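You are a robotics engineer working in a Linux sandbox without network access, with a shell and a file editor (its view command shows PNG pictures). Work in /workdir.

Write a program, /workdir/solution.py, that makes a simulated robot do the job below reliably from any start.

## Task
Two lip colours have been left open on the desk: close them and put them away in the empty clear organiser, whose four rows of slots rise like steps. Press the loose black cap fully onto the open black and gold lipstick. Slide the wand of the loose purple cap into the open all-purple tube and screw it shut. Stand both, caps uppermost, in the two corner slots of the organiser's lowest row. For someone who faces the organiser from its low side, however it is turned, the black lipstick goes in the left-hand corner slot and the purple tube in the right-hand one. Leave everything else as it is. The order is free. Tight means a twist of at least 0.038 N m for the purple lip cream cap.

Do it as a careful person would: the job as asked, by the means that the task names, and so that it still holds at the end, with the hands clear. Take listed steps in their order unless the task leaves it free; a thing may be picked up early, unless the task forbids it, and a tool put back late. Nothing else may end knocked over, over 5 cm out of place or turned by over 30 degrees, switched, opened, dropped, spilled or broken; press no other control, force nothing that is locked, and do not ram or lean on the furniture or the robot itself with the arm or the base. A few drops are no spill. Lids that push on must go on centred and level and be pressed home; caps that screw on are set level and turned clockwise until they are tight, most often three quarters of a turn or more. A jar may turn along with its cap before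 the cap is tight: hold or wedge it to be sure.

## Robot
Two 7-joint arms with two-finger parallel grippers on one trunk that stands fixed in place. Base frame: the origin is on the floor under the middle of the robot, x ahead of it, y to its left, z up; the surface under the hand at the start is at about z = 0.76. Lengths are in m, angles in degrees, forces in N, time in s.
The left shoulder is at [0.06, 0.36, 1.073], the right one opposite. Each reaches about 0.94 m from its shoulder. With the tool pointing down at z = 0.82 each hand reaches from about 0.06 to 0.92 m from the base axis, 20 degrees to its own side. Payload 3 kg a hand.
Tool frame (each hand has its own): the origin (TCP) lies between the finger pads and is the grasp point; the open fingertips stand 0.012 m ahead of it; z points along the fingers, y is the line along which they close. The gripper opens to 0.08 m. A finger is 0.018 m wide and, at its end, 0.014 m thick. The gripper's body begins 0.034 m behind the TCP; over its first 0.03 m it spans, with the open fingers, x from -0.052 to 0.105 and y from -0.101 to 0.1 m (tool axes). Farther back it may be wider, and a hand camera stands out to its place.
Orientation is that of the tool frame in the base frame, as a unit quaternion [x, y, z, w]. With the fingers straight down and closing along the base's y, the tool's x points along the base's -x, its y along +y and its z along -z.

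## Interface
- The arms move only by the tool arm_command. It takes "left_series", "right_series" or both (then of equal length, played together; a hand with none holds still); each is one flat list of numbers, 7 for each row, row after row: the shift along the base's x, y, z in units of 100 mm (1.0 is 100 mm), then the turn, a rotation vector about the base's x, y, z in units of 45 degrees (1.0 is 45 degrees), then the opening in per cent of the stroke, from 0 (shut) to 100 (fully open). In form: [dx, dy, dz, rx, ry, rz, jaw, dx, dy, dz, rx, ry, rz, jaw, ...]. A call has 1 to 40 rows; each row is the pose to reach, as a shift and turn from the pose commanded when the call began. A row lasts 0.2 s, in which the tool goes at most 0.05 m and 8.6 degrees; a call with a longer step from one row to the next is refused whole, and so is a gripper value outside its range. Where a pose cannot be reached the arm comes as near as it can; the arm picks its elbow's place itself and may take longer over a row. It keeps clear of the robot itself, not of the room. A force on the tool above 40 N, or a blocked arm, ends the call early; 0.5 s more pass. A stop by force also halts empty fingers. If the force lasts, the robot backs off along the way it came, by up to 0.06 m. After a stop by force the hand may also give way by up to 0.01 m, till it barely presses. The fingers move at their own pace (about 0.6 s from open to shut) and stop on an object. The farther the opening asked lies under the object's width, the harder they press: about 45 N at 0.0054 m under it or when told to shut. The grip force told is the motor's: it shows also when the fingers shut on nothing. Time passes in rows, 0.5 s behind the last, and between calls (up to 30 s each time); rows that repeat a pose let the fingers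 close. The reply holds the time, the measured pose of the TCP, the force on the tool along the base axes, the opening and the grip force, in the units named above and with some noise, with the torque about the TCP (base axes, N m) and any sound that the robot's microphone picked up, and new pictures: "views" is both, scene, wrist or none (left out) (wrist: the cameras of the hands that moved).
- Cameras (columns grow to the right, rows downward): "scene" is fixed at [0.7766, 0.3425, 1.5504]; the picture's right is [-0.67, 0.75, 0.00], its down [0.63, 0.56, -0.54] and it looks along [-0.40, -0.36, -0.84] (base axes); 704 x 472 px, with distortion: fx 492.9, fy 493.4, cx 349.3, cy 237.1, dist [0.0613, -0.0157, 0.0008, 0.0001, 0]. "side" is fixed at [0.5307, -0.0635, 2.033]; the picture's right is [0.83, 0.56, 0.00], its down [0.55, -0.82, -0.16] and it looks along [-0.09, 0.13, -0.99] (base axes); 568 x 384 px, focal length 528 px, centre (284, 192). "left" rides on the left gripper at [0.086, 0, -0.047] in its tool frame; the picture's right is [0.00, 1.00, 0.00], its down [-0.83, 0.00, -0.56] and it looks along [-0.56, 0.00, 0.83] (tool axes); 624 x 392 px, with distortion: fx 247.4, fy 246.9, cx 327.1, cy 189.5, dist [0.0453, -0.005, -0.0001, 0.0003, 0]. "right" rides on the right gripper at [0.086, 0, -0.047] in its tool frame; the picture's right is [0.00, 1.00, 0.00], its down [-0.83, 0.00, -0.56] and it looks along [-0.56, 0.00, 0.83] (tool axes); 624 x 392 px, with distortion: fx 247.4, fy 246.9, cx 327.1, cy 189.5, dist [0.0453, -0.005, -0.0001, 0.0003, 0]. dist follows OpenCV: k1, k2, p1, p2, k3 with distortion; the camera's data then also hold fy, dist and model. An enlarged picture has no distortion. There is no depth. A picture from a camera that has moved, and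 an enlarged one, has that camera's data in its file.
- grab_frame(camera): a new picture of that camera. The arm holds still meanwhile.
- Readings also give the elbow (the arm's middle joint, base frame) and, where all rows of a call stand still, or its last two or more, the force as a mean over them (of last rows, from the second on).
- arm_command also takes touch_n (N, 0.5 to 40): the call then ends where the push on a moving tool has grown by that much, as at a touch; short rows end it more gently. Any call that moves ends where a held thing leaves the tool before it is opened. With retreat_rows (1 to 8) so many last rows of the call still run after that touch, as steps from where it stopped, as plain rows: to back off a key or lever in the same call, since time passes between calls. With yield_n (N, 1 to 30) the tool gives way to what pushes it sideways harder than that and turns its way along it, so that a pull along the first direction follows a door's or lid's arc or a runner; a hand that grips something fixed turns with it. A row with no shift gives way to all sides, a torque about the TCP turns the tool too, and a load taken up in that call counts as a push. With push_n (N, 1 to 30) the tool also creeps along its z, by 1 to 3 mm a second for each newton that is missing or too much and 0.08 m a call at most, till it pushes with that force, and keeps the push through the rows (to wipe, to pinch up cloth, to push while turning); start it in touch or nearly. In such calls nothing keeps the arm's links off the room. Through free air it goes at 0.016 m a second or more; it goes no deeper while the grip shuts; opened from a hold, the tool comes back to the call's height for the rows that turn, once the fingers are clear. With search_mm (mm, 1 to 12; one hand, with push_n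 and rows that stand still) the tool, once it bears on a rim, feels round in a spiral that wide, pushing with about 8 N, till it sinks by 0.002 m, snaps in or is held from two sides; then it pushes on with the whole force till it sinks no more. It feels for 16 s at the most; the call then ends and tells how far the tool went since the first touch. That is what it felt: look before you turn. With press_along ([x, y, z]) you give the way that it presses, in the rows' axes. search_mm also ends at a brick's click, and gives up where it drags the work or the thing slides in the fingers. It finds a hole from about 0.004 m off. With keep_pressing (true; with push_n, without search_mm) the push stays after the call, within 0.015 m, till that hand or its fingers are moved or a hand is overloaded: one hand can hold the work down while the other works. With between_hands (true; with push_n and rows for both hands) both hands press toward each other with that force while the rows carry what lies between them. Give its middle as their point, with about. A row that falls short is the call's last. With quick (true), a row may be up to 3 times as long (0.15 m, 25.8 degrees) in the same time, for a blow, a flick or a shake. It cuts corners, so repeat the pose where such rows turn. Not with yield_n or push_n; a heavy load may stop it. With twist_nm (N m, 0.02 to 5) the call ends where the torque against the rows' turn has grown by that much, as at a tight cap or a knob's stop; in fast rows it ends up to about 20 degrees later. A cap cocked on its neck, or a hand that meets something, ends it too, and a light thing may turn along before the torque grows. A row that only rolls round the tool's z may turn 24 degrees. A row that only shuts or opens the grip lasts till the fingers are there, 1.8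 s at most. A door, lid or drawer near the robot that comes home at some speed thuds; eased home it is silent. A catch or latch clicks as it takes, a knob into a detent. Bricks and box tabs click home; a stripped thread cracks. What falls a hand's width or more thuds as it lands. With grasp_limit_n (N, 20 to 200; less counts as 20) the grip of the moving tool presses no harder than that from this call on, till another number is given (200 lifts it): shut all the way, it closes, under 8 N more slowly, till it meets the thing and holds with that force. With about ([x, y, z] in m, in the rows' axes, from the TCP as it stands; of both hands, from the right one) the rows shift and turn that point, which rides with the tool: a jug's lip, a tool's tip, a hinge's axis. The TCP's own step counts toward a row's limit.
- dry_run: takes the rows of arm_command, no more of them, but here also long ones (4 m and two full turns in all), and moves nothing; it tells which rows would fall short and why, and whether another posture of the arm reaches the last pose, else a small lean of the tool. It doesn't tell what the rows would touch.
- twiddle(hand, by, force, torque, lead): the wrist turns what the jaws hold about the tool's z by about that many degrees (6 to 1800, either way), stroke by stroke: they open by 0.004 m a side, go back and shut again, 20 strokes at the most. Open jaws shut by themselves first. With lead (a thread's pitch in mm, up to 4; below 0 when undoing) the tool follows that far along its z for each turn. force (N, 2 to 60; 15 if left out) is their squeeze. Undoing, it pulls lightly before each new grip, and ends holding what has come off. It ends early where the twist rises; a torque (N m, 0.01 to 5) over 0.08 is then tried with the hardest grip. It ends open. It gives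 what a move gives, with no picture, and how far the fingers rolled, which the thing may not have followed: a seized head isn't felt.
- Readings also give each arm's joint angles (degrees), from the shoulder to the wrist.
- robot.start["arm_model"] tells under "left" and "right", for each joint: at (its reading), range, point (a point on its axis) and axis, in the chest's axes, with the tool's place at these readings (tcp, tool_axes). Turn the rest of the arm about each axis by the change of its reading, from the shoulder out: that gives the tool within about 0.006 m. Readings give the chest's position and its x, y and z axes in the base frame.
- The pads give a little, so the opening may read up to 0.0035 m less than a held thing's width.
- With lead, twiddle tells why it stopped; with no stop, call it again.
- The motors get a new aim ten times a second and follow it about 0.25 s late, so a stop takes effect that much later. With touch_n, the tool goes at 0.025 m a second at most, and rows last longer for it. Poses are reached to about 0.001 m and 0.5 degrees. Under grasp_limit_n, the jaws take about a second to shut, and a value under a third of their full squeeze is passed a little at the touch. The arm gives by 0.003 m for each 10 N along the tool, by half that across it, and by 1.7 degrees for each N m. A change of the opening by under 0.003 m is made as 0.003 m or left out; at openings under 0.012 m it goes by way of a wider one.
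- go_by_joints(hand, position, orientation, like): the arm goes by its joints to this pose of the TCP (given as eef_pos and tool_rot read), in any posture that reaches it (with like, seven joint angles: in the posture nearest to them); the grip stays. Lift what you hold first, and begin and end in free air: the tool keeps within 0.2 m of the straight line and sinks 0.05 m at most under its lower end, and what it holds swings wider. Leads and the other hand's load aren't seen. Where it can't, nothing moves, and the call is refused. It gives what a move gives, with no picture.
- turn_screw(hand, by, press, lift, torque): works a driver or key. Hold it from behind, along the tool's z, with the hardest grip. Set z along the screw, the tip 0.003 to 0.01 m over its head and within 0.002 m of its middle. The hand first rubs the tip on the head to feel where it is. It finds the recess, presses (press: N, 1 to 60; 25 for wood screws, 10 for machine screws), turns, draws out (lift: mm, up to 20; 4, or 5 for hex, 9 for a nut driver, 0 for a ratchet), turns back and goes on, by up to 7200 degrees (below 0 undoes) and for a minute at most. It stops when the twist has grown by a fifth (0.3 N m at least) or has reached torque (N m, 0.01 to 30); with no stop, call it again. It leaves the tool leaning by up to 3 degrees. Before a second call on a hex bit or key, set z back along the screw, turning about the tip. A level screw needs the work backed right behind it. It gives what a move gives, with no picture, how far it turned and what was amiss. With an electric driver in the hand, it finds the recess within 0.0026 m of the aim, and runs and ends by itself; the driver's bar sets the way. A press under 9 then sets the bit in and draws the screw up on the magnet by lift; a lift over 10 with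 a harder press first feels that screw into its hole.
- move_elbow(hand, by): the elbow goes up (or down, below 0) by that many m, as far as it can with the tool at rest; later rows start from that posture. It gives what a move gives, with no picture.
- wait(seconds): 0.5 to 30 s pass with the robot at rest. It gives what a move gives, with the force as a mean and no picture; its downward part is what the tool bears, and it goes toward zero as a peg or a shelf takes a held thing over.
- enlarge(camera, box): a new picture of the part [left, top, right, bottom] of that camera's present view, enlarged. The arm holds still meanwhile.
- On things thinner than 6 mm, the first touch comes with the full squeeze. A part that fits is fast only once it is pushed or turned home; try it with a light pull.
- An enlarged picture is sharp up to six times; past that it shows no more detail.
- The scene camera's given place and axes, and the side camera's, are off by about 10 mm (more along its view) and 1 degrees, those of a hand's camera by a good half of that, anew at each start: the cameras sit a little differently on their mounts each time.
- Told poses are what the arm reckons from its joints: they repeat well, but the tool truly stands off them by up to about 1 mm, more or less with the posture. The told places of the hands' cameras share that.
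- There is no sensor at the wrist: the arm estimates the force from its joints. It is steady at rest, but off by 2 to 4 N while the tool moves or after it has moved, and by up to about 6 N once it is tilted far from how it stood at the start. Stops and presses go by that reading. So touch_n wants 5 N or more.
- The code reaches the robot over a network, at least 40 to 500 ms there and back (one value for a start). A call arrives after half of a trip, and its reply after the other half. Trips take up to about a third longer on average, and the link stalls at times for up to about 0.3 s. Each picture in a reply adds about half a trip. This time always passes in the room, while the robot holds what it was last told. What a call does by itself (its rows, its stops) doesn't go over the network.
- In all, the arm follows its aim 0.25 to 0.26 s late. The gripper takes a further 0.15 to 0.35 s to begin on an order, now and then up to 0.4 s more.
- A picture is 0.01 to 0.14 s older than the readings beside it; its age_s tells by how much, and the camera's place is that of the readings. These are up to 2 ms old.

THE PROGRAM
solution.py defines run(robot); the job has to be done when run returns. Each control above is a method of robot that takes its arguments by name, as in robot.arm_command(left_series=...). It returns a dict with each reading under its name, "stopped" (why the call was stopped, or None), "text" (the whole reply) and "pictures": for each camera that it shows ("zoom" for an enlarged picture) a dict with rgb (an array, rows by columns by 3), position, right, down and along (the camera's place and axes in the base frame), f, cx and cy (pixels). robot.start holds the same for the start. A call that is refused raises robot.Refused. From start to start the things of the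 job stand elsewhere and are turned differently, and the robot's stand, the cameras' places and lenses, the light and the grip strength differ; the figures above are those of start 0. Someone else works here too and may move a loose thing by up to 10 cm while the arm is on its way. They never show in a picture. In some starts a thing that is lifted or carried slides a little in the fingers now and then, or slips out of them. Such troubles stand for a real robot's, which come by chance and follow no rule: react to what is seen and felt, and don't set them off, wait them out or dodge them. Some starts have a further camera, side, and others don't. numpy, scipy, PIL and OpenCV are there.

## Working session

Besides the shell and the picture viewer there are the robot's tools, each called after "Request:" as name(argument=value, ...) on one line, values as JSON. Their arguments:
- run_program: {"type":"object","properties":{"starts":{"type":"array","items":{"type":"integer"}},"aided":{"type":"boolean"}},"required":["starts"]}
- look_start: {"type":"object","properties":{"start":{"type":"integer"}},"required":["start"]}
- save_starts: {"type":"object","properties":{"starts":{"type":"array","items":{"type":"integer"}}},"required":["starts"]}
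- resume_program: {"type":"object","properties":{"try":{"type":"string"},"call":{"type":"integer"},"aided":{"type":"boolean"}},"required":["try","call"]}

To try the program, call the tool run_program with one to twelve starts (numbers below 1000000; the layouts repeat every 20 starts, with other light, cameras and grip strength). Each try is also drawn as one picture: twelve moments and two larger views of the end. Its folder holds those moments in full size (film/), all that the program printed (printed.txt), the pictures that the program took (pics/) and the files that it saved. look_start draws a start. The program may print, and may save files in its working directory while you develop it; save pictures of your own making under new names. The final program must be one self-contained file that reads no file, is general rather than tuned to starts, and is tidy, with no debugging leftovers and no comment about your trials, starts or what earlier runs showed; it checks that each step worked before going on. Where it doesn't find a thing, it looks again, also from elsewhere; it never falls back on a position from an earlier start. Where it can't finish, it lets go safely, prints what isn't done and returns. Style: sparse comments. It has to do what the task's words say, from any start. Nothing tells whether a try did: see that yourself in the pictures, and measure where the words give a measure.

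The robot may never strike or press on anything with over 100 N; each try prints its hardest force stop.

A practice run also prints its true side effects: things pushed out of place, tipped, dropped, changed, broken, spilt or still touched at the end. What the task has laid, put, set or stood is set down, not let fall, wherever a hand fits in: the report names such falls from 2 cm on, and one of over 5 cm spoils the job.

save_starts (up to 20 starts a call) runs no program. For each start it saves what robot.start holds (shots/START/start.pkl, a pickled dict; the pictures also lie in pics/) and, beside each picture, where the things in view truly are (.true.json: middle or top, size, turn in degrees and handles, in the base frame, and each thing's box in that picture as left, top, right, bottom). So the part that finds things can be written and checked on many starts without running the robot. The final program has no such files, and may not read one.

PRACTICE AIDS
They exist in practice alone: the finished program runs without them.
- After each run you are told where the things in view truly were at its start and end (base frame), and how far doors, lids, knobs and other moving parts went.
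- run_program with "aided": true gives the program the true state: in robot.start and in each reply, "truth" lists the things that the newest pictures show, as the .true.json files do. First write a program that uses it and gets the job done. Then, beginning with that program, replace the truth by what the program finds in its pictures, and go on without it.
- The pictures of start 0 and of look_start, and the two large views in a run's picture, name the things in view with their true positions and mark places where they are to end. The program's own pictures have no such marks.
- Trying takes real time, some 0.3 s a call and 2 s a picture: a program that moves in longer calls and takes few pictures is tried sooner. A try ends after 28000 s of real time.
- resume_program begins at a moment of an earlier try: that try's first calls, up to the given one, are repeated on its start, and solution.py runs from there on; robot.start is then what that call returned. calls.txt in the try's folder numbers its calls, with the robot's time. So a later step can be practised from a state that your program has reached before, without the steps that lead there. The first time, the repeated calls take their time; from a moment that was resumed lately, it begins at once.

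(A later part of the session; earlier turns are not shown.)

Request:
run_program(starts=[0])

```text
start 0: the program ran to its end; ended at 92 s after 70 calls; force stops 0; side effects: none; picture: runs/004_start0/film.png
truly, at the start (base frame, m): black lipstick middle [0.602, 0.287, 0.773], turned 72.0 degrees; front row first slot top [0.653, 0.092, 0.763], turned -90.0 degrees; purple lip cream middle [0.487, -0.07, 0.768], turned -90.0 degrees; front row sixth slot top [0.652, -0.033, 0.763], turned -90.0 degrees; black lipstick sleeve middle [0.602, 0.287, 0.8], turned to -0.0 degrees (shut 0.0, open 360.0); black lipstick cap middle [0.5, 0.23, 0.784], turned -90.0 degrees; black lipstick bullet middle [0.602, 0.287, 0.799], slid to -0.0 (shut 0.0, open 0.011); purple lip cream cap middle [0.457, -0.17, 0.768], turned -90.0 degrees; highlighter middle [0.7, 0.276, 0.767], turned 87.0 degrees; highlighter middle [0.706, 0.25, 0.767], turned 82.0 degrees; highlighter middle [0.695, 0.302, 0.767], turned 92.0 degrees; pink-cap lip gloss cap middle [0.734, -0.29, 0.767], turned 86.0 degrees; short pink black-cap lip gloss cap middle [0.747, -0.273, 0.768], turned 83.0 degrees; crusted white lip tint cap middle [0.761, -0.234, 0.766], turned 82.0 degrees; crusted cream lip oil cap middle [0.759, -0.215, 0.768], turned 81.0 degrees; frosted-cap lip tint cap middle [0.753, -0.308, 0.769], turned 86.0 degrees
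truly, at the end (base frame, m): black lipstick middle [0.602, 0.287, 0.773], turned 72.0 degrees; front row first slot top [0.653, 0.092, 0.763], turned -90.0 degrees; purple lip cream middle [0.487, -0.07, 0.768], turned -90.0 degrees; front row sixth slot top [0.652, -0.033, 0.763], turned -90.0 degrees; purple lip cream cap middle [0.457, -0.17, 0.768], turned -90.0 degrees; clear lipstick organiser middle [0.69, 0.03, 0.791], turned -90.0 degrees; black lipstick cap middle [0.5, 0.23, 0.784], turned -90.0 degrees; black lipstick sleeve middle [0.602, 0.287, 0.8], turned to -0.0 degrees (shut 0.0, open 360.0); black lipstick bullet middle [0.602, 0.287, 0.799], slid to -0.0 (shut 0.0, open 0.011); crusted cream lip oil cap middle [0.759, -0.215, 0.768], turned 81.0 degrees; crusted white lip tint cap middle [0.761, -0.234, 0.766], turned 82.0 degrees; highlighter middle [0.706, 0.25, 0.767], turned 82.0 degrees; pink-cap lip gloss cap middle [0.734, -0.29, 0.767], turned 86.0 degrees; long red black-cap lip gloss cap middle [0.765, -0.258, 0.768], turned 83.0 degrees; short pink black-cap lip gloss cap middle [0.747, -0.273, 0.768], turned 83.0 degrees; highlighter middle [0.7, 0.276, 0.767], turned 87.0 degrees
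truly, parts that move: black lipstick sleeve turns from 0 (shut) to 360 (open) degrees: -0 at the start, -0 to -0 on the way, -0 at the end; black lipstick bullet slides from 0 (shut) to 11 (open) mm: -0 at the start, -0 to -0 on the way, -0 at the end
, 55.9, 68.6, 114.3] [-0.9, -3.5, -2.3] [0.2, 0.05, -0.13]
wait t 75.8 err [-0.5  0.4 -0.6] [ 0.04 -0.12 -0.12] [26.8, 12.4, -4.9, 122.0, 55.9, 68.6, 114.3] [-1.0, -3.5, -2.5] [0.21, 0.04, -0.14]
wait t 76.9 err [-0.5  0.4 -0.6] [ 0.04 -0.12 -0.12] [26.8, 12.4, -4.9, 122.0, 55.9, 68.6, 114.3] [-1.0, -3.4, -2.2] [0.19, 0.04, -0.13]
0.02 stopped in row 2 (right hand): the torque grew by the amount asked; the commanded pose is now the measured one
tw t 77.9 err [-0.6  0.4 -0.6] [ 0.2  -0.73  0.39] [26.7, 12.3, -4.8, 122.0, 55.7, 68.4, 113.7] [0.5, -2.2, -3.6] [0.48, 0.07, 0.02]
0.02 None
tw t 80.7 err [-0.6 -0.8 -1.3] [-5.38  9.62 -9.58] [91.6, 54.3, -86.0, 119.6, 90.3, 110.0, 118.6] [-1.8, -2.4, -2.8] [0.4, 0.07, 0.03]
0.04 stopped in row 2 (right hand): the torque grew by the amount asked; the commanded pose is now the measured one
tw t 81.7 err [-1.  -2.  -1.1] [-4.21  7.41 -7.23] [91.4, 53.8, -85.7, 119.5, 89.7, 109.8, 115.0] [-1.3, -3.3, -2.6] [0.31, 0.14, -0.14]
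0.04 stopped in row 2 (right hand): the torque grew by the amount asked; the commanded pose is now the measured one
tw t 82.7 err [-1.2 -1.7 -1.1] [-4.67  8.4  -7.92] [91.3, 53.4, -85.5, 119.4, 89.5, 109.7, 116.3] [-1.5, -2.3, -2.3] [0.46, 0.2, -0.02]
0.06 stopped in row 4 (right hand): the torque grew by the amount asked; the commanded pose is now the measured one
tw t 84.0 err [-1.3 -2.  -0.8] [-0.5   0.62 -0.71] [91.6, 53.1, -85.6, 119.7, 89.3, 109.1, 104.9] [-0.8, -4.2, -2.6] [0.58, 0.0, -0.07]
0.06 None
tw t 86.4 err [-1.6 -0.6  0.3] [-5.61  9.52 -9.35] [91.8, 53.5, -85.9, 119.6, 89.5, 109.4, 118.6] [-2.1, -3.4, -3.4] [0.42, -0.01, -0.08]
time: 92.2
left_eef_pos: [0.48, 0.0001, 0.9399]
left_tool_rot: [0.639, -0.408, 0.267, 0.595]
left_force: [0.4, -0.2, 0.1]
left_mean force: [0.36, -0.16, 0.08]
left_ft_torque: [-0.23, -0.07, 0.03]
left_finger_gap: 0.0799
left_grip_force: 0.1
left_joint angles: [-1.0, 20.7, 23.7, 132.2, 93.5, 69.0, 61.4]
left_elbow: [0.2429, 0.3302, 1.342]
right_eef_pos: [0.5013, -0.0401, 0.9788]
right_tool_rot: [0.851, 0.314, -0.071, -0.416]
right_force: [-1.9, -3.3, -2.7]
right_mean force: [-2.12, -3.11, -2.73]
right_ft_torque: [0.27, -0.06, -0.01]
right_finger_gap: 0.0
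right_grip_force: 32.3
right_joint angles: [91.8, 53.4, -85.8, 119.6, 89.5, 109.4, 118.6]
right_elbow: [0.1341, -0.1, 1.2568]
chest position: [0.0001, -0.0001, 1.0731]
chest axes: [[1.0, 0.0, 0.0], [0.0, 1.0, 0.0], [0.0, 0.0, 1.0]]
fingers rolled: 0.0
strokes: 0
stopped: the jaws are shut, and hold nothing
```

```bash
cd /workdir; head -c 14000 runs/004_start0/printed.txt | cut -c1-200
```

```text
right at [ 0.4999 -0.2994  1.0496] err [-0.1  0.6 -0.4] 0.23 [8.4, -16.4, -0.6, 139.9, 0.1, 56.4, 7.8] F [0.9, 0.6, 0.6] gap 0.0799
ik [ -2.  21.  24. 132.  94.  69.  61.] 5.265786760042755e-16 41.78902902851135 0.15577934500242416
gbj t 4.3 err [-0.3  0.1 -0.1] [ 0.22  0.15 -0.15] [-1.0, 20.7, 23.7, 132.2, 93.5, 69.0, 61.4] [0.1, 0.1, 0.4] [-0.21, 0.0, 0.01]
2]
right_ft_torque: [-0.03, 0.06, 0.22]
right_finger_gap: 0.0799
right_grip_force: 0.0
right_joint angles: [8.4, -16.4, -0.6, 139.9, -0.1, 56.5, 8.0]
right_elbow: [0.0502, -0.362, 1.3989]
chest position: [0.0002, -0.0001, 1.0731]
chest axes: [[1.0, 0.0, -0.0001], [0.0, 1.0, 0.0], [0.0001, 0.0, 1.0]] None
wait t 5.4 err [-0.2  0.2  0. ] [ 0.11  0.05 -0.13] [-1.0, 20.7, 23.7, 132.2, 93.5, 69.0, 61.4] [0.0, 0.0, 0.5] [-0.21, 0.02, 0.01]
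wait t 6.6 err [-0.2  0.2  0. ] [ 0.11  0.05 -0.13] [-1.0, 20.7, 23.7, 132.2, 93.5, 69.0, 61.4] [-0.2, -0.1, 0.6] [-0.2, 0.03, 0.04]
ik [ 16.  10.   1. 119.  50.  74. -83.] 5.171305202391621e-16 55.30601567993499 0.1480483642922675
gbj t 9.6 err [-0.5  0.   0.5] [-0.12 -0.26  0.05] [17.0, 10.0, -0.4, 118.9, 50.6, 74.4, -83.4] [-1.4, -3.8, -4.5] [0.53, 0.25, -0.19]
_ft_torque: [0.53, 0.25, -0.19]
right_finger_gap: 0.0799
right_grip_force: 0.0
right_joint angles: [17.0, 10.0, -0.4, 118.9, 50.6, 74.4, -83.4]
right_elbow: [0.1911, -0.3207, 1.37]
chest position: [0.0003, -0.0001, 1.0731]
chest axes: [[1.0, 0.0001, -0.0002], [-0.0001, 1.0, 0.0], [0.0002, 0.0, 1.0]] None
wait t 10.7 err [-0.7 -0.3  0.4] [-0.16 -0.2  -0.09] [17.0, 10.0, -0.5, 118.9, 50.6, 74.4, -83.3] [-1.6, -3.2, -4.3] [0.41, 0.2, -0.09]
wait t 11.9 err [-0.7 -0.3  0.4] [-0.16 -0.2  -0.09] [17.0, 10.0, -0.5, 118.9, 50.6, 74.4, -83.3] [-1.7, -3.0, -4.3] [0.39, 0.21, -0.09]
null t 13.2 err [-0.7 -0.3  0.4] [-0.16 -0.2  -0.09] [17.0, 10.0, -0.5, 118.9, 50.6, 74.4, -83.3] [-1.7, -3.1, -4.2] [0.38, 0.2, -0.09]
cmd [0.2 0.  0. ] t 14.2 err [0.  0.4 0.3] [-0.16 -0.2  -0.09] [17.0, 10.2, -0.4, 118.7, 50.6, 74.4, -83.3] [-2.3, -3.2, -3.6] [0.33, 0.05, -0.12]
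cmd [0.4 0.  0. ] t 15.3 err [0.  0.4 0.4] [-0.16 -0.2  -0.09] [17.0, 10.2, -0.4, 118.7, 50.6, 74.4, -83.3] [-2.3, -3.1, -3.7] [0.33, 0.05, -0.12]
cmd [0.6 0.  0. ] t 16.3 err [0.  0.4 0.4] [-0.16 -0.2  -0.09] [17.0, 10.2, -0.4, 118.7, 50.6, 74.4, -83.3] [-2.4, -3.1, -3.7] [0.34, 0.04, -0.13]
cmd [0.8 0.  0. ] t 17.4 err [ 0.8 -0.6  0.2] [-0.16 -0.2  -0.09] [17.0, 10.2, -0.5, 118.6, 50.5, 74.5, -83.3] [-1.7, -2.8, -3.6] [0.37, 0.13, -0.05]
cmd [1. 0. 0.] t 18.5 err [ 0.8 -0.5  0.2] [-0.16 -0.2  -0.09] [17.0, 10.2, -0.5, 118.6, 50.5, 74.5, -83.3] [-1.4, -2.9, -3.6] [0.37, 0.15, -0.03]
cmd [0.8 0.  0. ] t 19.5 err [ 0.8 -0.5  0.2] [-0.16 -0.2  -0.09] [17.0, 10.2, -0.5, 118.6, 50.6, 74.5, -83.3] [-1.5, -2.8, -3.5] [0.36, 0.13, -0.03]
cmd [0.6 0.  0. ] t 20.6 err [ 0.8 -0.5  0.2] [-0.16 -0.2  -0.09] [17.0, 10.2, -0.5, 118.6, 50.6, 74.5, -83.3] [-1.3, -2.9, -3.7] [0.37, 0.16, -0.03]
cmd [0.4 0.  0. ] t 21.7 err [ 0.8 -0.5  0.2] [-0.16 -0.2  -0.09] [17.0, 10.2, -0.5, 118.6, 50.5, 74.5, -83.3] [-1.5, -2.8, -3.7] [0.37, 0.15, -0.03]
cmd [0.2 0.  0. ] t 22.7 err [-0.1  0.3  0.5] [-0.16 -0.2  -0.09] [17.0, 10.2, -0.4, 118.7, 50.6, 74.4, -83.3] [-1.8, -3.6, -3.4] [0.39, 0.14, -0.22]
cmd [0. 0. 0.] t 23.8 err [-0.1  0.3  0.4] [-0.16 -0.2  -0.09] [17.0, 10.2, -0.4, 118.7, 50.6, 74.4, -83.3] [-2.0, -3.6, -3.4] [0.38, 0.13, -0.23]
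cmd [0.  0.2 0. ] t 24.9 err [-0.1  0.3  0.4] [-0.16 -0.2  -0.09] [17.0, 10.2, -0.4, 118.7, 50.6, 74.4, -83.3] [-1.7, -3.6, -3.4] [0.38, 0.14, -0.21]
cmd [0.  0.4 0. ] t 25.9 err [-0.1  0.3  0.4] [-0.16 -0.2  -0.09] [17.0, 10.2, -0.4, 118.7, 50.6, 74.4, -83.3] [-1.9, -3.7, -3.5] [0.39, 0.14, -0.23]
cmd [0.  0.6 0. ] t 27.0 err [-0.1  0.3  0.4] [-0.16 -0.2  -0.09] [17.0, 10.2, -0.4, 118.7, 50.6, 74.4, -83.3] [-1.9, -3.5, -3.6] [0.39, 0.14, -0.22]
cmd [0.  0.8 0. ] t 28.0 err [-0.1  0.3  0.4] [-0.16 -0.2  -0.09] [17.0, 10.2, -0.4, 118.7, 50.6, 74.4, -83.3] [-2.0, -3.5, -3.4] [0.38, 0.13, -0.23]
cmd [0. 1. 0.] t 29.1 err [-0.1  0.3  0.4] [-0.16 -0.2  -0.09] [17.0, 10.2, -0.4, 118.7, 50.6, 74.4, -83.3] [-1.9, -3.7, -3.5] [0.39, 0.13, -0.23]
cmd [0.  0.8 0. ] t 30.2 err [-0.1  0.3  0.4] [-0.16 -0.2  -0.09] [17.0, 10.2, -0.4, 118.7, 50.6, 74.4, -83.3] [-1.9, -3.5, -3.5] [0.39, 0.14, -0.22]
cmd [0.  0.6 0. ] t 31.2 err [-0.1  0.3  0.4] [-0.16 -0.2  -0.09] [17.0, 10.2, -0.4, 118.7, 50.6, 74.4, -83.3] [-1.8, -3.7, -3.3] [0.38, 0.14, -0.23]
cmd [0.  0.4 0. ] t 32.3 err [-0.1  0.3  0.4] [-0.16 -0.2  -0.09] [17.0, 10.2, -0.4, 118.7, 50.6, 74.4, -83.3] [-1.7, -3.6, -3.4] [0.38, 0.14, -0.22]
cmd [0.  0.2 0. ] t 33.4 err [-0.1  0.3  0.4] [-0.16 -0.2  -0.09] [17.0, 10.2, -0.4, 118.7, 50.6, 74.4, -83.3] [-2.0, -3.5, -3.4] [0.38, 0.13, -0.23]
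cmd [0. 0. 0.] t 34.4 err [-0.1  0.3  0.4] [-0.16 -0.2  -0.09] [17.0, 10.2, -0.4, 118.7, 50.6, 74.4, -83.3] [-1.8, -3.7, -3.4] [0.4, 0.14, -0.23]
cmd [0.  0.  0.2] t 35.5 err [-0.1  0.3  0.4] [-0.16 -0.2  -0.09] [17.0, 10.2, -0.4, 118.7, 50.6, 74.4, -83.3] [-1.8, -3.7, -3.4] [0.39, 0.14, -0.22]
cmd [0.  0.  0.4] t 36.5 err [-0.1  0.3  0.4] [-0.16 -0.2  -0.09] [17.0, 10.2, -0.4, 118.7, 50.6, 74.4, -83.3] [-1.9, -3.4, -3.3] [0.36, 0.12, -0.22]
cmd [0.  0.  0.6] t 37.6 err [-0.1  0.3  0.4] [-0.16 -0.2  -0.09] [17.0, 10.2, -0.4, 118.7, 50.6, 74.4, -83.3] [-1.9, -3.7, -3.3] [0.39, 0.13, -0.23]
cmd [0.  0.  0.8] t 38.7 err [-0.1  0.3  0.4] [-0.16 -0.2  -0.09] [17.0, 10.2, -0.4, 118.7, 50.6, 74.4, -83.3] [-1.8, -3.5, -3.3] [0.38, 0.14, -0.22]
cmd [0. 0. 1.] t 39.7 err [0.  0.3 1.3] [-0.16 -0.2  -0.09] [17.0, 10.1, -0.4, 118.7, 50.6, 74.5, -83.2] [-2.2, -3.7, -3.1] [0.4, 0.17, -0.32]
cmd [0.  0.  0.8] t 40.8 err [0.  0.3 1.2] [-0.16 -0.2  -0.09] [17.0, 10.1, -0.4, 118.7, 50.6, 74.5, -83.2] [-2.3, -3.7, -2.9] [0.38, 0.15, -0.32]
cmd [0.  0.  0.6] t 41.9 err [0.1 0.5 0.3] [-0.16 -0.2  -0.09] [17.0, 10.2, -0.4, 118.7, 50.6, 74.4, -83.3] [-2.5, -4.0, -2.8] [0.42, 0.13, -0.32]
cmd [0.  0.  0.4] t 42.9 err [0.1 0.5 0.4] [-0.16 -0.2  -0.09] [17.0, 10.2, -0.4, 118.7, 50.6, 74.4, -83.3] [-2.5, -3.9, -2.7] [0.4, 0.13, -0.31]
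cmd [0.  0.  0.2] t 44.0 err [0.1 0.5 0.3] [-0.16 -0.2  -0.09] [17.0, 10.2, -0.4, 118.7, 50.6, 74.4, -83.3] [-2.4, -3.8, -2.5] [0.39, 0.14, -0.3]
cmd [0. 0. 0.] t 45.0 err [0.1 0.5 0.3] [-0.16 -0.2  -0.09] [17.0, 10.2, -0.4, 118.7, 50.6, 74.4, -83.3] [-2.4, -3.8, -2.8] [0.4, 0.15, -0.29]
adv t 46.3 err [-0.3 -0.5 -0.1] [-0.16 -0.2  -0.09] [17.3, 10.3, -0.2, 119.3, 51.0, 73.6, -83.5] [-2.0, -4.0, -1.9] [0.35, -0.04, -0.04]
adv t 47.6 err [-0.1 -0.1 -0. ] [-0.03 -0.15 -0.02] [17.6, 10.5, 0.2, 119.6, 51.3, 73.0, -83.6] [-1.6, -3.6, -2.2] [0.35, 0.03, -0.22]
adv t 48.8 err [ 0.3 -0.2 -0.3] [-0.1  -0.28 -0.14] [17.8, 10.7, 0.4, 119.9, 51.7, 72.3, -83.8] [-0.1, -2.9, -1.9] [0.22, -0.07, -0.11]
adv t 50.1 err [ 0.1  0.1 -0.5] [-0.1  -0.28 -0.14] [18.1, 10.9, 0.8, 120.2, 52.0, 71.5, -83.9] [-1.3, -3.4, -1.3] [0.38, -0.03, 0.07]
adv t 51.4 err [-0.4  0.8 -0.2] [-0.1  -0.28 -0.14] [18.4, 11.1, 1.1, 120.6, 52.4, 70.8, -84.0] [-0.7, -4.9, -1.8] [0.4, -0.15, -0.29]
adv t 52.6 err [ 0.3  0.6 -0.2] [-0.1  -0.28 -0.14] [18.7, 11.4, 1.3, 120.8, 52.8, 70.2, -84.2] [-1.4, -4.2, -2.9] [0.41, -0.14, -0.19]
adv t 53.9 err [-0.3 -0.5 -0.6] [-0.08 -0.14 -0.09] [18.9, 11.5, 1.6, 121.3, 53.2, 69.4, -84.4] [-1.0, -4.0, -2.1] [0.28, 0.15, 0.2]
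adv t 55.1 err [ 0.1  0.5 -0.4] [-0.16 -0.2  -0.09] [19.2, 11.8, 1.9, 121.5, 53.6, 68.8, -84.5] [-0.6, -1.9, -2.2] [0.36, 0.14, 0.1]
adv t 56.4 err [ 0.   0.7 -0.1] [-0.16 -0.2  -0.09] [19.5, 12.1, 2.3, 121.7, 54.0, 68.1, -84.6] [0.4, -4.4, -2.4] [0.32, 0.13, 0.16]
adv t 57.8 err [-0.2  0.5 -0.4] [-0.16 -0.2  -0.09] [19.8, 12.3, 2.5, 122.0, 54.4, 67.4, -84.8] [-0.3, -4.7, -3.8] [0.54, 0.17, -0.25]
wait t 59.5 err [-0.1  0.3 -0.3] [-0.16 -0.2  -0.09] [19.8, 12.3, 2.5, 122.1, 54.4, 67.4, -84.9] [-0.4, -4.7, -3.9] [0.55, 0.17, -0.25]
roll t 60.7 err [-0.1  0.2 -0.6] [-0.33  0.01  0.08] [20.5, 12.4, 1.8, 121.9, 54.4, 67.8, -64.8] [-1.5, -3.8, -3.5] [0.53, 0.12, 0.05]
   tz 0.156
roll t 62.1 err [ 0.   0.1 -0.8] [ 0.01  0.03 -0.2 ] [21.1, 12.4, 1.0, 122.0, 54.8, 67.8, -45.1] [-1.7, -3.1, -2.7] [0.42, 0.07, -0.11]
   tz 0.044
roll t 63.4 err [-0.2  0.7 -0.2] [ 0.11  0.31 -0.3 ] [21.8, 12.4, 0.3, 121.9, 55.0, 68.1, -24.9] [-2.2, -4.7, -3.1] [0.36, -0.15, -0.39]
   tz -0.013
roll t 64.6 err [0.2 0.2 0. ] [ 0.01 -0.21 -0.15] [22.6, 12.3, -0.5, 122.0, 55.1, 67.9, -5.2] [-2.2, -4.1, -3.7] [0.47, -0.02, -0.15]
   tz 0.097
roll t 65.9 err [-0.2  0.4 -0.5] [-0.22  0.14 -0.11] [23.3, 12.4, -1.2, 121.8, 54.9, 68.2, 15.2] [-0.2, -4.2, -3.4] [0.5, 0.12, -0.17]
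   tz 0.003
roll t 67.2 err [-0.4  0.6 -0.5] [-0.25  0.   -0.21] [24.0, 12.4, -1.9, 121.9, 55.2, 68.2, 35.0] [-1.7, -2.2, -1.3] [0.15, -0.12, 0.01]
   tz 0.143
roll t 68.4 err [ 0.   0.3 -0.8] [-0.18  0.03 -0.08] [24.7, 12.5, -2.7, 121.7, 55.2, 68.5, 54.8] [-1.7, -3.2, -2.2] [0.41, 0.14, 0.01]
   tz 0.071
roll t 69.7 err [-0.2  0.4 -0.1] [-0.21 -0.07 -0.24] [25.5, 12.3, -3.4, 121.9, 55.4, 68.3, 74.8] [-2.8, -3.0, -4.4] [0.41, 0.0, -0.16]
   tz 0.054
roll t 71.0 err [-0.1  0.2 -0.2] [-0.16  0.02  0.07] [26.1, 12.4, -4.2, 121.8, 55.4, 68.7, 94.7] [-0.6, -2.8, -2.6] [0.42, 0.06, 0.1]
   tz 0.185
roll t 72.3 err [-0.6  0.3 -0.8] [-0.06  0.02 -0.21] [26.8, 12.4, -4.9, 122.0, 55.9, 68.6, 114.5] [-0.9, -4.1, -2.1] [0.3, 0.04, -0.12]
   tz 0.011
time: 72.3
left_eef_pos: [0.4799, 0.0001, 0.9399]
left_tool_rot: [0.64, -0.408, 0.267, 0.594]
left_force: [-0.4, -0.5, 0.4]
left_ft_torque: [-0.1, -0.07, -0.03]
left_finger_gap: 0.0799
left_grip_force: 0.0
left_joint angles: [-1.0, 20.7, 23.7, 132.2, 93.5, 69.0, 61.4]
left_elbow: [0.2429, 0.3302, 1.342]
right_eef_pos: [0.5024, -0.0395, 0.9778]
right_tool_rot: [0.805, 0.417, -0.018, -0.422]
right_force: [-0.9, -4.1, -2.1]
right_ft_torque: [0.3, 0.04, -0.12]
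right_finger_gap: 0.0799
right_grip_force: 0.1
right_joint angles: [26.8, 12.4, -4.9, 122.0, 55.9, 68.6, 114.5]
right_elbow: [0.1952, -0.299, 1.3638]
right joints allow a turn about the tool's z of: [0.0, -320.0]
chest position: [-0.0, -0.0002, 1.0731]
chest axes: [[1.0, 0.0, 0.0001], [0.0, 1.0, 0.0001], [-0.0001, -0.0001, 1.0]]
wait t 73.5 err [-0.5  0.4 -0.6] [ 0.04 -0.12 -0.12] [26.8, 12.4, -4.9, 122.0, 55.9, 68.6, 114.3] [-1.0, -3.4, -2.4] [0.2, 0.05, -0.13]
wait t 74.6 err [-0.5  0.4 -0.6] [ 0.04 -0.12 -0.12] [26.8, 12.4, -4.9, 122.0, 55.9, 68.6, 114.3] [-0.9, -3.5, -2.3] [0.2, 0.05, -0.13]
wait t 75.8 err [-0.5  0.4 -0.6] [ 0.04 -0.12 -0.12] [26.8, 12.4, -4.9, 122.0, 55.9, 68.6, 114.3] [-1.0, -3.5, -2.5] [0.21, 0.04, -0.14]
wait t 76.9 err [-0.5  0.4 -0.6] [ 0.04 -0.12 -0.12] [26.8, 12.4, -4.9, 122.0, 55.9, 68.6, 114.3] [-1.0, -3.4, -2.2] [0.19, 0.04, -0.13]
0.02 stopped in row 2 (right hand): the torque grew by the amount asked; the commanded pose is now the measured one
tw t 77.9 err [-0.6  0.4 -0.6] [ 0.2  -0.73  0.39] [26.7, 12.3, -4.8, 122.0, 55.7, 68.4, 113.7] [0.5, -2.2, -3.6] [0.48, 0.07, 0.02]
0.02 None
tw t 80.7 err [-0.6 -0.8 -1.3] [-5.38  9.62 -9.58] [91.6, 54.3, -86.0, 119.6, 90.3, 110.0, 118.6] [-1.8, -2.4, -2.8] [0.4, 0.07, 0.03]
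0.04 stopped in row 2 (right hand): the torque grew by the amount asked; the commanded pose is now the measured one
tw t 81.7 err [-1.  -2.  -1.1] [-4.21  7.41 -7.23] [91.4, 53.8, -85.7, 119.5, 89.7, 109.8, 115.0] [-1.3, -3.3, -2.6] [0.31, 0.14, -0.14]
0.04 stopped in row 2 (right hand): the torque grew by the amount asked; the commanded pose is now the measured one
tw t 82.7 err [-1.2 -1.7 -1.1] [-4.67  8.4  -7.92] [91.3, 53.4, -85.5, 119.4, 89.5, 109.7, 116.3] [-1.5, -2.3, -2.3] [0.46, 0.2, -0.02]
0.06 stopped in row 4 (right hand): the torque grew by the amount asked; the commanded pose is now the measured one
tw t 84.0 err [-1.3 -2.  -0.8] [-0.5   0.62 -0.71] [91.6, 53.1, -85.6, 119.7, 89.3, 109.1, 104.9] [-0.8, -4.2, -2.6] [0.58, 0.0, -0.07]
0.06 None
tw t 86.4 err [-1.6 -0.6  0.3] [-5.61  9.52 -9.35] [91.8, 53.5, -85.9, 119.6, 89.5, 109.4, 118.6] [-2.1, -3.4, -3.4] [0.42, -0.01, -0.08]
time: 92.2
left_eef_pos: [0.48, 0.0001, 0.9399]
left_tool_rot: [0.639, -0.408, 0.267, 0.595]
left_force: [0.4, -0.2, 0.1]
left_mean force: [0.36, -0.16, 0.08]
left_ft_torque: [-0.23, -0.07, 0.03]
left_finger_gap: 0.0799
left_grip_force: 0.1
left_joint angles: [-1.0, 20.7, 23.7, 132.2, 93.5, 69.0, 61.4]
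left_elbow: [0.2429, 0.3302, 1.342]
right_eef_pos: [0.5013, -0.0401, 0.9788]
right_tool_rot: [0.851, 0.314, -0.071, -0.416]
right_force: [-1.9, -3.3, -2.7]
right_mean force: [-2.12, -3.11, -2.73]
right_ft_torque: [0.27, -0.06, -0.01]
right_finger_gap: 0.0
right_grip_force: 32.3
right_joint angles: [91.8, 53.4, -85.8, 119.6, 89.5, 109.4, 118.6]
right_elbow: [0.1341, -0.1, 1.2568]
chest position: [0.0001, -0.0001, 1.0731]
chest axes: [[1.0, 0.0, 0.0], [0.0, 1.0, 0.0], [0.0, 0.0, 1.0]]
fingers rolled: 0.0
strokes: 0
stopped: the jaws are shut, and hold nothing
```

View /workdir/runs/004_start0/film.png

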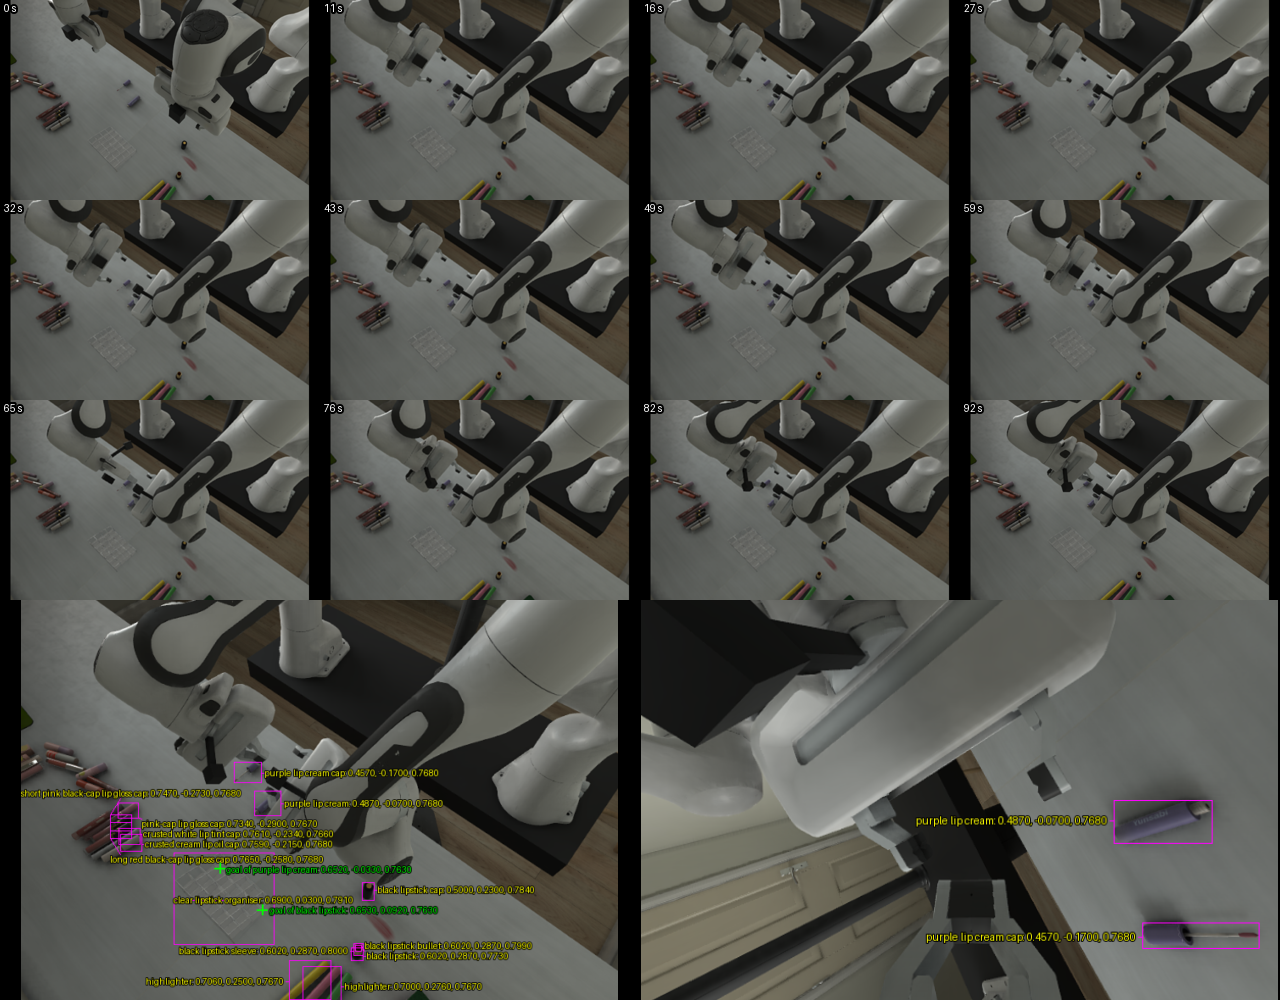

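```bash
cd /workdir; cat > dev/motion0.py <<'E'
import numpy as np, cv2, pickle
from scipy.spatial.transform import Rotation

UP = np.array([0.0, 0.0, 1.0])
DESK = 0.76
CAM_AT = np.array([0.086, 0.0, -0.047])
CAM_AXES = np.array([[0.0, -0.8269, -0.5623], [1.0, 0.0, 0.0], [0.0, -0.5623, 0.8269]])

def unit(v):
    v = np.asarray(v, float)
    return v / np.linalg.norm(v, axis=-1, keepdims=True)

def turn(axis, degrees):
    return Rotation.from_rotvec(unit(axis) * degrees, degrees=True).as_matrix()

def rotvec(R):
    return Rotation.from_matrix(R).as_rotvec(degrees=True)

def frame(z, x):
    z = unit(z); x = unit(x - z * (z @ x))
    return np.column_stack([x, np.cross(z, x), z])

def tool_down(yaw=0.0, lean=0.0):
    return turn(UP, yaw) @ turn([0, 1, 0], lean) @ np.diag([-1.0, 1.0, -1.0])

def slanted(axis, out, slant=30.0):
    c, s = np.cos(np.radians(slant)), np.sin(np.radians(slant))
    return frame(axis * s - out * c, axis * c + out * s)

class Chain:
    def __init__(self, start, name):
        m = start['arm_model'][name]; chest = np.array(start['chest position'])
        self.q0, self.limits = np.array(m['at']), np.array(m['range'])
        self.points, self.axes = np.array(m['point']) + chest, unit(m['axis'])
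        self.p0 = np.array(m['tcp']) + chest
        self.R0 = Rotation.from_matrix(np.array(m['tool_axes']).T).as_matrix()
    def forward(self, q):
        turns = Rotation.from_rotvec(self.axes * (q - self.q0)[:, None], degrees=True).as_matrix()
        R, t, points, axes = np.eye(3), np.zeros(3), [], []
        for Q, point, axis in zip(turns, self.points, self.axes):
            points.append(R @ point + t); axes.append(R @ axis)
            t, R = t + R @ (point - Q @ point), R @ Q
        return R @ self.p0 + t, R @ self.R0, np.array(points), np.array(axes)
    def solve(self, p, R, like):
        q = np.array(like, float); low, high = self.limits.T
        for k in range(40):
            p1, R1, points, axes = self.forward(q)
            J = np.vstack([np.cross(axes, p1 - points).T, 0.3 * axes.T])
            e = np.r_[p - p1, 0.3 * np.radians(rotvec(R @ R1.T))]
            Ji = J.T @ np.linalg.inv(J @ J.T + 1e-4 * np.eye(6))
            ease = -0.3 * ((2 * q - low - high) / (high - low)) ** 5 * (k < 32)
            dq = Ji @ e + (np.eye(7) - Ji @ J) @ ease
            q = np.clip(q + np.degrees(dq) * min(1.0, 0.3 / (np.abs(dq).max() + 1e-9)), low, high)
        room = np.minimum(q - low, high - q).min()
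        return q, (room if np.linalg.norm(e) < 1e-3 else -1.0)

class Hand:
    def __init__(self, rig, name):
        self.rig, self.name, self.side = rig, name, 1 if name == 'left' else -1
        self.chain = Chain(rig.robot.start, name)
        self.read(rig.robot.start); self.aim = (self.p, self.R); self.opening = 0.08
    def read(self, reply):
        n = self.name
        self.p = np.array(reply[n + '_eef_pos']); self.R = Rotation.from_quat(reply[n + '_tool_rot']).as_matrix()
        self.q = np.array(reply[n + '_joint angles']); self.gap = reply[n + '_finger_gap']
        self.force = np.array(reply[n + '_force']); self.squeeze = reply[n+'_grip_force']; self.torque=np.array(reply[n+'_ft_torque'])
    def move(self, p=None, R=None, speed=0.15, spin=40.0, hold=0, **options):
        p0, R0 = self.aim
        p = p0 if p is None else np.array(p, float); R = R0 if R is None else R
        shift, twist = p - p0, rotvec(R @ R0.T)
        n = int(np.ceil(max(np.linalg.norm(shift) / speed, np.linalg.norm(twist) / spin, 1e-6) / 0.2))
        steps = np.minimum(np.arange(1, n + hold + 1) / n, 1.0); done = 0.0
        for k in range(0, len(steps), 40):
            part = steps[k:k + 40] - done
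            rows = np.c_[np.outer(part, shift * 10), np.outer(part, twist / 45), np.full(len(part), self.opening / 0.0008)]
            reply = self.rig.call('arm_command', **{self.name + '_series': rows.ravel().tolist()}, **options)
            done += part[-1]
            if reply['stopped'] or 'push_n' in options or 'yield_n' in options:
                self.aim = (self.p, self.R)
                if reply['stopped']: return reply['stopped']
        if 'push_n' not in options and 'yield_n' not in options: self.aim = (p, R)
    def jaws(self, opening, **options):
        self.opening = opening; self.move(hold=1, **options)
    def posture(self, p, R):
        seeds = [[10, 20, 10, 120, 0, 80, j7] for j7 in (-160, -45, 70)]
        return max((self.chain.solve(p, R, s) for s in seeds), key=lambda r: r[1])
    def travel(self, p, R):
        q, room = self.posture(p, R)
        print(self.name,'travel',np.round(p,3),q.round(0),round(room))
        self.rig.call('go_by_joints', hand=self.name, position=[float(x) for x in p], orientation=Rotation.from_matrix(R).as_quat().tolist(), like=q.tolist())
        self.aim = (np.array(p,float), R)
    def shot(self, target, size, tag):
        C = self.p + self.R @ CAM_AT; A = self.R @ CAM_AXES
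        if target is None: box = [0, 0, 624, 392]
        else:
            d = (np.array(target) - C) @ A; u, v = 327.1 + 247.4 * d[0] / d[2], 189.5 + 247.4 * d[1] / d[2]
            w = min(max(247.4 * size / d[2] / 2, 33) * 1.6, 312); h = w * 392 / 624
            u, v = np.clip(u, w, 624 - w), np.clip(v, h, 392 - h)
            box = [int(round(x)) for x in (u - w, v - h, u + w, v + h)]
        rep = self.rig.robot.enlarge(camera=self.name, box=box)
        self.rig.log.append(dict(tag=tag, hand=self.name, pic=rep['pictures']['zoom'], truth=rep.get('truth'), hands={h.name: dict(p=h.p, R=h.R, gap=h.gap, q=h.q) for h in self.rig.hands}))
        return rep

class Rig:
    def __init__(self, robot):
        self.robot = robot; self.log = []
        self.hands = [Hand(self, 'left'), Hand(self, 'right')]
    def call(self, what, **kw):
        rep = getattr(self.robot, what)(**kw); self.last = rep
        for h in self.hands: h.read(rep)
        extra = [l for l in rep['text'].split('\n') if not l.startswith(('left_', 'right_', 'chest', 'time'))]
        if extra: print('   ', rep['time'], what, extra)
        return rep
    def save(self): pickle.dump(self.log, open('log.pkl', 'wb'))
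E
cat > dev/collect1.py <<'E'
import json, glob
def truth_of(start):
    T={}
    for f in glob.glob(f'/workdir/shots/{start%20}/pics/*.true.json'):
        for t in json.load(open(f))['things']: T.setdefault(t['name'],t)
    return T
def stage(side):
    el,az,roll=np.radians([40,-60,-45])
    a=np.array([np.cos(az)*np.cos(el),np.sin(az)*np.cos(el),np.sin(el)])
    up=unit(UP-a*a[2]); r=up*np.cos(roll)+np.cross(a,up)*np.sin(roll)
    m=np.array([1,side,1]); return np.array([0.48,0,0.94]),a*m,r*m
def st(h,tag): print(tag,h.name,h.p,'gap',h.gap,'sq',h.squeeze,'F',h.force,'T',h.torque,'j',h.q)
def say(rep,names=('black lipstick','black lipstick cap','purple lip cream','purple lip cream cap')):
    for t in rep.get('truth') or []:
        if t['name'] in names: print('      truth',{k:v for k,v in t.items() if k not in('box','size')})
def run(robot):
    import os
    rig=Rig(robot)
    try: body(rig,int(os.getcwd().split('start')[-1].split('_')[0]))
    finally: rig.save()
def body(rig,start):
    L,R=rig.hands; T=truth_of(start)
    bc=np.array(T['black lipstick cap']['centre']); bl=np.array(T['black lipstick']['centre'])
    off=bc-[0.5,0.23,0.784]
    tube=np.array([0.487,-0.07,0.7685])+off; pc=np.array([0.457,-0.17,0.7685])+off
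    s1=np.array([0.6525,0.0925,0.763])+off; s6=np.array([0.6525,-0.0325,0.763])+off
    for h in (L,R):
        h.travel([0.5,0.16*h.side,1.02],tool_down(0,25)); h.move(hold=1)
        h.shot(None,0,'survey')
    for h in (L,R):
        for w in (0.05,0.02):
            h.jaws(w); h.shot(h.p,0.055,'fingers')
        h.jaws(0.08)
    R.travel([0.45,-0.33,1.02],tool_down())
    org=(s1+s6)/2+[0.0375,0,0.04]
    for yaw,lean in ((0,0),(-90,10)):
        Q=tool_down(yaw,lean); L.travel(org-Q@CAM_AXES[:,2]*0.24-Q@CAM_AT,Q); L.move(hold=1); L.shot(org,0.15,'org')
    # black
    top=np.r_[bc[:2],0.808]; Q=tool_down()
    g=top-UP*0.007
    L.travel(g+UP*0.09,Q); L.move(hold=1); L.shot(bc,0.08,'bcap')
    L.opening=0.036; L.move(g+UP*0.03); L.move(g,speed=0.06); L.jaws(0.0); st(L,'grip')
    say(L.shot(g-UP*0.02,0.06,'bcap held low'))
    L.move(g+UP*0.09); st(L,'lift')
    over=np.r_[bl[:2],0.76+0.064+0.008+0.041]
    L.move(over+UP*0.02); L.move(over,hold=1)
    say(L.shot(over-UP*0.05,0.09,'cap over'))
    Q=tool_down(75,-15); look=over-UP*0.05
    R.travel(look-Q@CAM_AXES[:,2]*0.27-Q@CAM_AT,Q); R.move(hold=1); R.shot(look,0.11,'cap over other')
    for k in range(9):
        s=L.move(L.aim[0]-UP*0.006,speed=0.01,touch_n=12); st(L,'down')
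        if k==2: L.shot(L.p-UP*0.04,0.08,'cap half')
        if s: break
    say(L.shot(L.p-UP*0.04,0.08,'cap touch'))
    for f in (15,25,30):
        L.move(hold=9,push_n=f); st(L,'push %d'%f); say(L.shot(L.p-UP*0.04,0.08,'cap push'))
    R.shot(look-UP*0.02,0.09,'closed other')
    R.travel([0.45,-0.33,1.02],tool_down())
    L.move(L.p+UP*0.06); st(L,'lift'); say(L.shot(L.p-UP*0.04,0.08,'closed held'))
    L.move(np.r_[s1[:2],0.885],hold=1); say(L.shot(L.p-UP*0.06,0.11,'over slot')); L.shot(None,0,'over slot wide')
    L.move(L.aim[0]-UP*0.065,speed=0.012,touch_n=6); st(L,'set'); say(L.shot(L.p-UP*0.04,0.11,'in slot'))
    L.jaws(0.034); L.move(L.p+UP*0.1); L.jaws(0.08); say(L.shot(s1+UP*0.04,0.12,'placed'))
    L.travel([0.45,0.33,1.02],tool_down())
    # purple
    P,a,r=stage(-1)
    def pick(point,axis,centre,tag):
        Q=slanted(axis,UP); g=point+UP*0.0078
        R.travel(g-Q[:,2]*0.08+UP*0.08,Q); R.move(g-Q[:,2]*0.08,hold=1); say(R.shot(centre,0.11,tag))
        R.opening=0.036; R.move(g-Q[:,2]*0.03); R.move(g,speed=0.04,touch_n=8); st(R,'at'); R.jaws(0.0); st(R,'grip')
        R.move(g+UP*0.03,speed=0.08,hold=1); say(R.shot(R.p+axis*0.01,0.07,tag+' held'))
        R.move(g+UP*0.15)
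        R.travel(P+r*0.0078,slanted(a,r)); R.move(hold=1)
    X=np.array([1.,0,0])
    rim=pc+X*(-0.041+0.035)
    pick(rim-X*0.003,-X,pc,'pcap')
    top=P+a*0.032
    Q=frame(-a,-r)
    L.opening=0.036
    L.travel(top+a*0.09,Q); L.move(top+a*0.035,hold=1)
    say(L.shot(top-a*0.01,0.08,'handover taker')); R.shot(top+a*0.0,0.08,'handover giver')
    L.move(top-a*0.003,speed=0.03,touch_n=8); st(L,'at'); L.shot(top-a*0.01,0.06,'handover at'); R.shot(top,0.06,'handover at giver')
    L.jaws(0.0); st(L,'grip'); st(R,'other'); R.jaws(0.04); L.move(top+a*0.09); say(L.shot(L.p-a*0.04,0.08,'pcap axial'))
    L.travel([0.45,0.33,1.02],tool_down())
    R.jaws(0.08)
    pick(tube+X*(-0.037+0.022),X,tube,'tube')
    neck=P+a*0.052
    for sgn in (1,-1):
        Q=frame(-a,np.cross(a,r)*sgn); print('roll',sgn,L.posture(neck+a*0.09,Q))
    Q=frame(-a,-np.cross(a,r))
    L.travel(neck+a*0.14,Q); L.move(neck+a*(0.079+0.008),hold=1)
    say(L.shot(neck+a*0.015,0.11,'align taker')); R.shot(neck+a*0.015,0.12,'align giver')
    L.shot(neck,0.03,'align taker z'); R.shot(neck,0.03,'align giver z')
E
cat dev/motion0.py dev/collect1.py > solution.py
```

```text
(no output)
```

Request:
run_program(starts=[0], aided=true)

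```text
start 0: the program crashed; ended at 37 s after 35 calls; force stops 0; side effects: lip black/cap is still touched; picture: runs/005_start0/film.png
truly, at the start (base frame, m): black lipstick middle [0.602, 0.287, 0.773], turned 72.0 degrees; front row first slot top [0.653, 0.092, 0.763], turned -90.0 degrees; purple lip cream middle [0.487, -0.07, 0.768], turned -90.0 degrees; front row sixth slot top [0.652, -0.033, 0.763], turned -90.0 degrees; black lipstick sleeve middle [0.602, 0.287, 0.8], turned to -0.0 degrees (shut 0.0, open 360.0); black lipstick cap middle [0.5, 0.23, 0.784], turned -90.0 degrees; black lipstick bullet middle [0.602, 0.287, 0.799], slid to -0.0 (shut 0.0, open 0.011); purple lip cream cap middle [0.457, -0.17, 0.768], turned -90.0 degrees; highlighter middle [0.7, 0.276, 0.767], turned 87.0 degrees; highlighter middle [0.706, 0.25, 0.767], turned 82.0 degrees; highlighter middle [0.695, 0.302, 0.767], turned 92.0 degrees; pink-cap lip gloss cap middle [0.734, -0.29, 0.767], turned 86.0 degrees; short pink black-cap lip gloss cap middle [0.747, -0.273, 0.768], turned 83.0 degrees; crusted white lip tint cap middle [0.761, -0.234, 0.766], turned 82.0 degrees; crusted cream lip oil cap middle [0.759, -0.215, 0.768], turned 81.0 degrees; frosted-cap lip tint cap middle [0.753, -0.308, 0.769], turned 86.0 degrees
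truly, at the end (base frame, m): black lipstick middle [0.602, 0.287, 0.773], turned 72.0 degrees; front row first slot top [0.653, 0.092, 0.763], turned -90.0 degrees; purple lip cream middle [0.487, -0.07, 0.768], turned -90.0 degrees; front row sixth slot top [0.652, -0.033, 0.763], turned -90.0 degrees; black lipstick cap middle [0.602, 0.287, 0.856], turned -90.0 degrees; black lipstick sleeve middle [0.602, 0.287, 0.8], turned to -0.0 degrees (shut 0.0, open 360.0); black lipstick bullet middle [0.602, 0.287, 0.799], slid to -0.0 (shut 0.0, open 0.011); highlighter middle [0.695, 0.302, 0.767], turned 92.0 degrees; highlighter middle [0.7, 0.276, 0.767], turned 87.0 degrees; highlighter middle [0.706, 0.25, 0.767], turned 82.0 degrees; sponge middle [0.62, 0.42, 0.773]; green highlighter cap middle [0.74, 0.303, 0.767], turned 92.0 degrees; pink highlighter cap middle [0.746, 0.273, 0.767], turned 87.0 degrees; yellow highlighter cap middle [0.751, 0.243, 0.767], turned 82.0 degrees; small white dish middle [0.78, 0.42, 0.775], turned -90.0 degrees; white earphone case lid middle [0.85, 0.225, 0.781], turned to -0.0 degrees (shut 0.0, open 115.0)
truly, parts that move: black lipstick sleeve turns from 0 (shut) to 360 (open) degrees: -0 at the start, -0 to -0 on the way, -0 at the end; black lipstick bullet slides from 0 (shut) to 11 (open) mm: -0 at the start, -0 to -0 on the way, -0 at the end; white earphone case lid turns from 0 (shut) to 115 (open) degrees: -0 at the start, -0 to -0 on the way, -0 at the end
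, 0.768], 'yaw': -90.0, 'tilt': 90, 'foot_top_z': [0.757, 0.78]}
      truth {'name': 'black lipstick cap', 'centre': [0.5, 0.23, 0.784], 'yaw': -90.0, 'tilt': 0, 'foot_top_z': [0.76, 0.808]}
      truth {'name': 'purple lip cream cap', 'centre': [0.457, -0.17, 0.768], 'yaw': -90.0, 'tilt': 90, 'foot_top_z': [0.76, 0.777]}
    34.3 arm_command ["left joints allow a turn about the tool's z of: [220.0, -100.0]"]
lift left [0.4998 0.2298 0.8912] gap 0.0193 sq 45.2 F [ 0.3  0.4 -2.9] T [-0.06  0.06  0.03] j [  3.6   3.5  12.7 145.2  -1.1  31.6  17.3]
    35.8 arm_command ["left joints allow a turn about the tool's z of: [250.0, -120.0]"]
    36.8 arm_command ["left joints allow a turn about the tool's z of: [250.0, -150.0]"]
      truth {'name': 'black lipstick', 'centre': [0.602, 0.287, 0.773], 'yaw': 72.0, 'tilt': 0, 'foot_top_z': [0.76, 0.787]}
      truth {'name': 'purple lip cream', 'centre': [0.487, -0.07, 0.768], 'yaw': -90.0, 'tilt': 90, 'foot_top_z': [0.757, 0.78]}
      truth {'name': 'black lipstick cap', 'centre': [0.602, 0.287, 0.856], 'yaw': -90.0, 'tilt': 0, 'foot_top_z': [0.832, 0.88]}
right travel [0.574 0.182 0.976] [ 44.  34.   1.  88.  10.  46. -36.] 65
Traceback (most recent call last):
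  File "solution.py", line 133, in run
    try: body(rig,int(os.getcwd().split('start')[-1].split('_')[0]))
         ~~~~^^^^^^^^^^^^^^^^^^^^^^^^^^^^^^^^^^^^^^^^^^^^^^^^^^^^^^^
  File "solution.py", line 163, in body
    R.travel(look-Q@CAM_AXES[:,2]*0.27-Q@CAM_AT,Q); R.move(hold=1); R.shot(look,0.11,'cap over other')
    ~~~~~~~~^^^^^^^^^^^^^^^^^^^^^^^^^^^^^^^^^^^^^^
  File "solution.py", line 90, in travel
    self.rig.call('go_by_joints', hand=self.name, position=[float(x) for x in p], orientation=Rotation.from_matrix(R).as_quat().tolist(), like=q.tolist())
    ~~~~~~~~~~~~~^^^^^^^^^^^^^^^^^^^^^^^^^^^^^^^^^^^^^^^^^^^^^^^^^^^^^^^^^^^^^^^^^^^^^^^^^^^^^^^^^^^^^^^^^^^^^^^^^^^^^^^^^^^^^^^^^^^^^^^^^^^^^^^^^^^^^^^^^
  File "solution.py", line 109, in call
    rep = getattr(self.robot, what)(**kw); self.last = rep
Refused: it found no way there; nothing moved
```

```bash
cd /workdir; python3 - <<'E'
s=open('dev/collect1.py').read()
s=s.replace("Q=tool_down(75,-15); look","Q=tool_down(75,-30); look").replace("Q@CAM_AXES[:,2]*0.27","Q@CAM_AXES[:,2]*0.34")
open('dev/collect1.py','w').write(s)
s=open('dev/motion0.py').read()
s=s.replace("('left_', 'right_', 'chest', 'time')","('left_', 'right_', 'chest', 'time', 'left joints', 'right joints')")
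open('dev/motion0.py','w').write(s)
E
cat dev/motion0.py dev/collect1.py > solution.py
```

```text
(no output)
```

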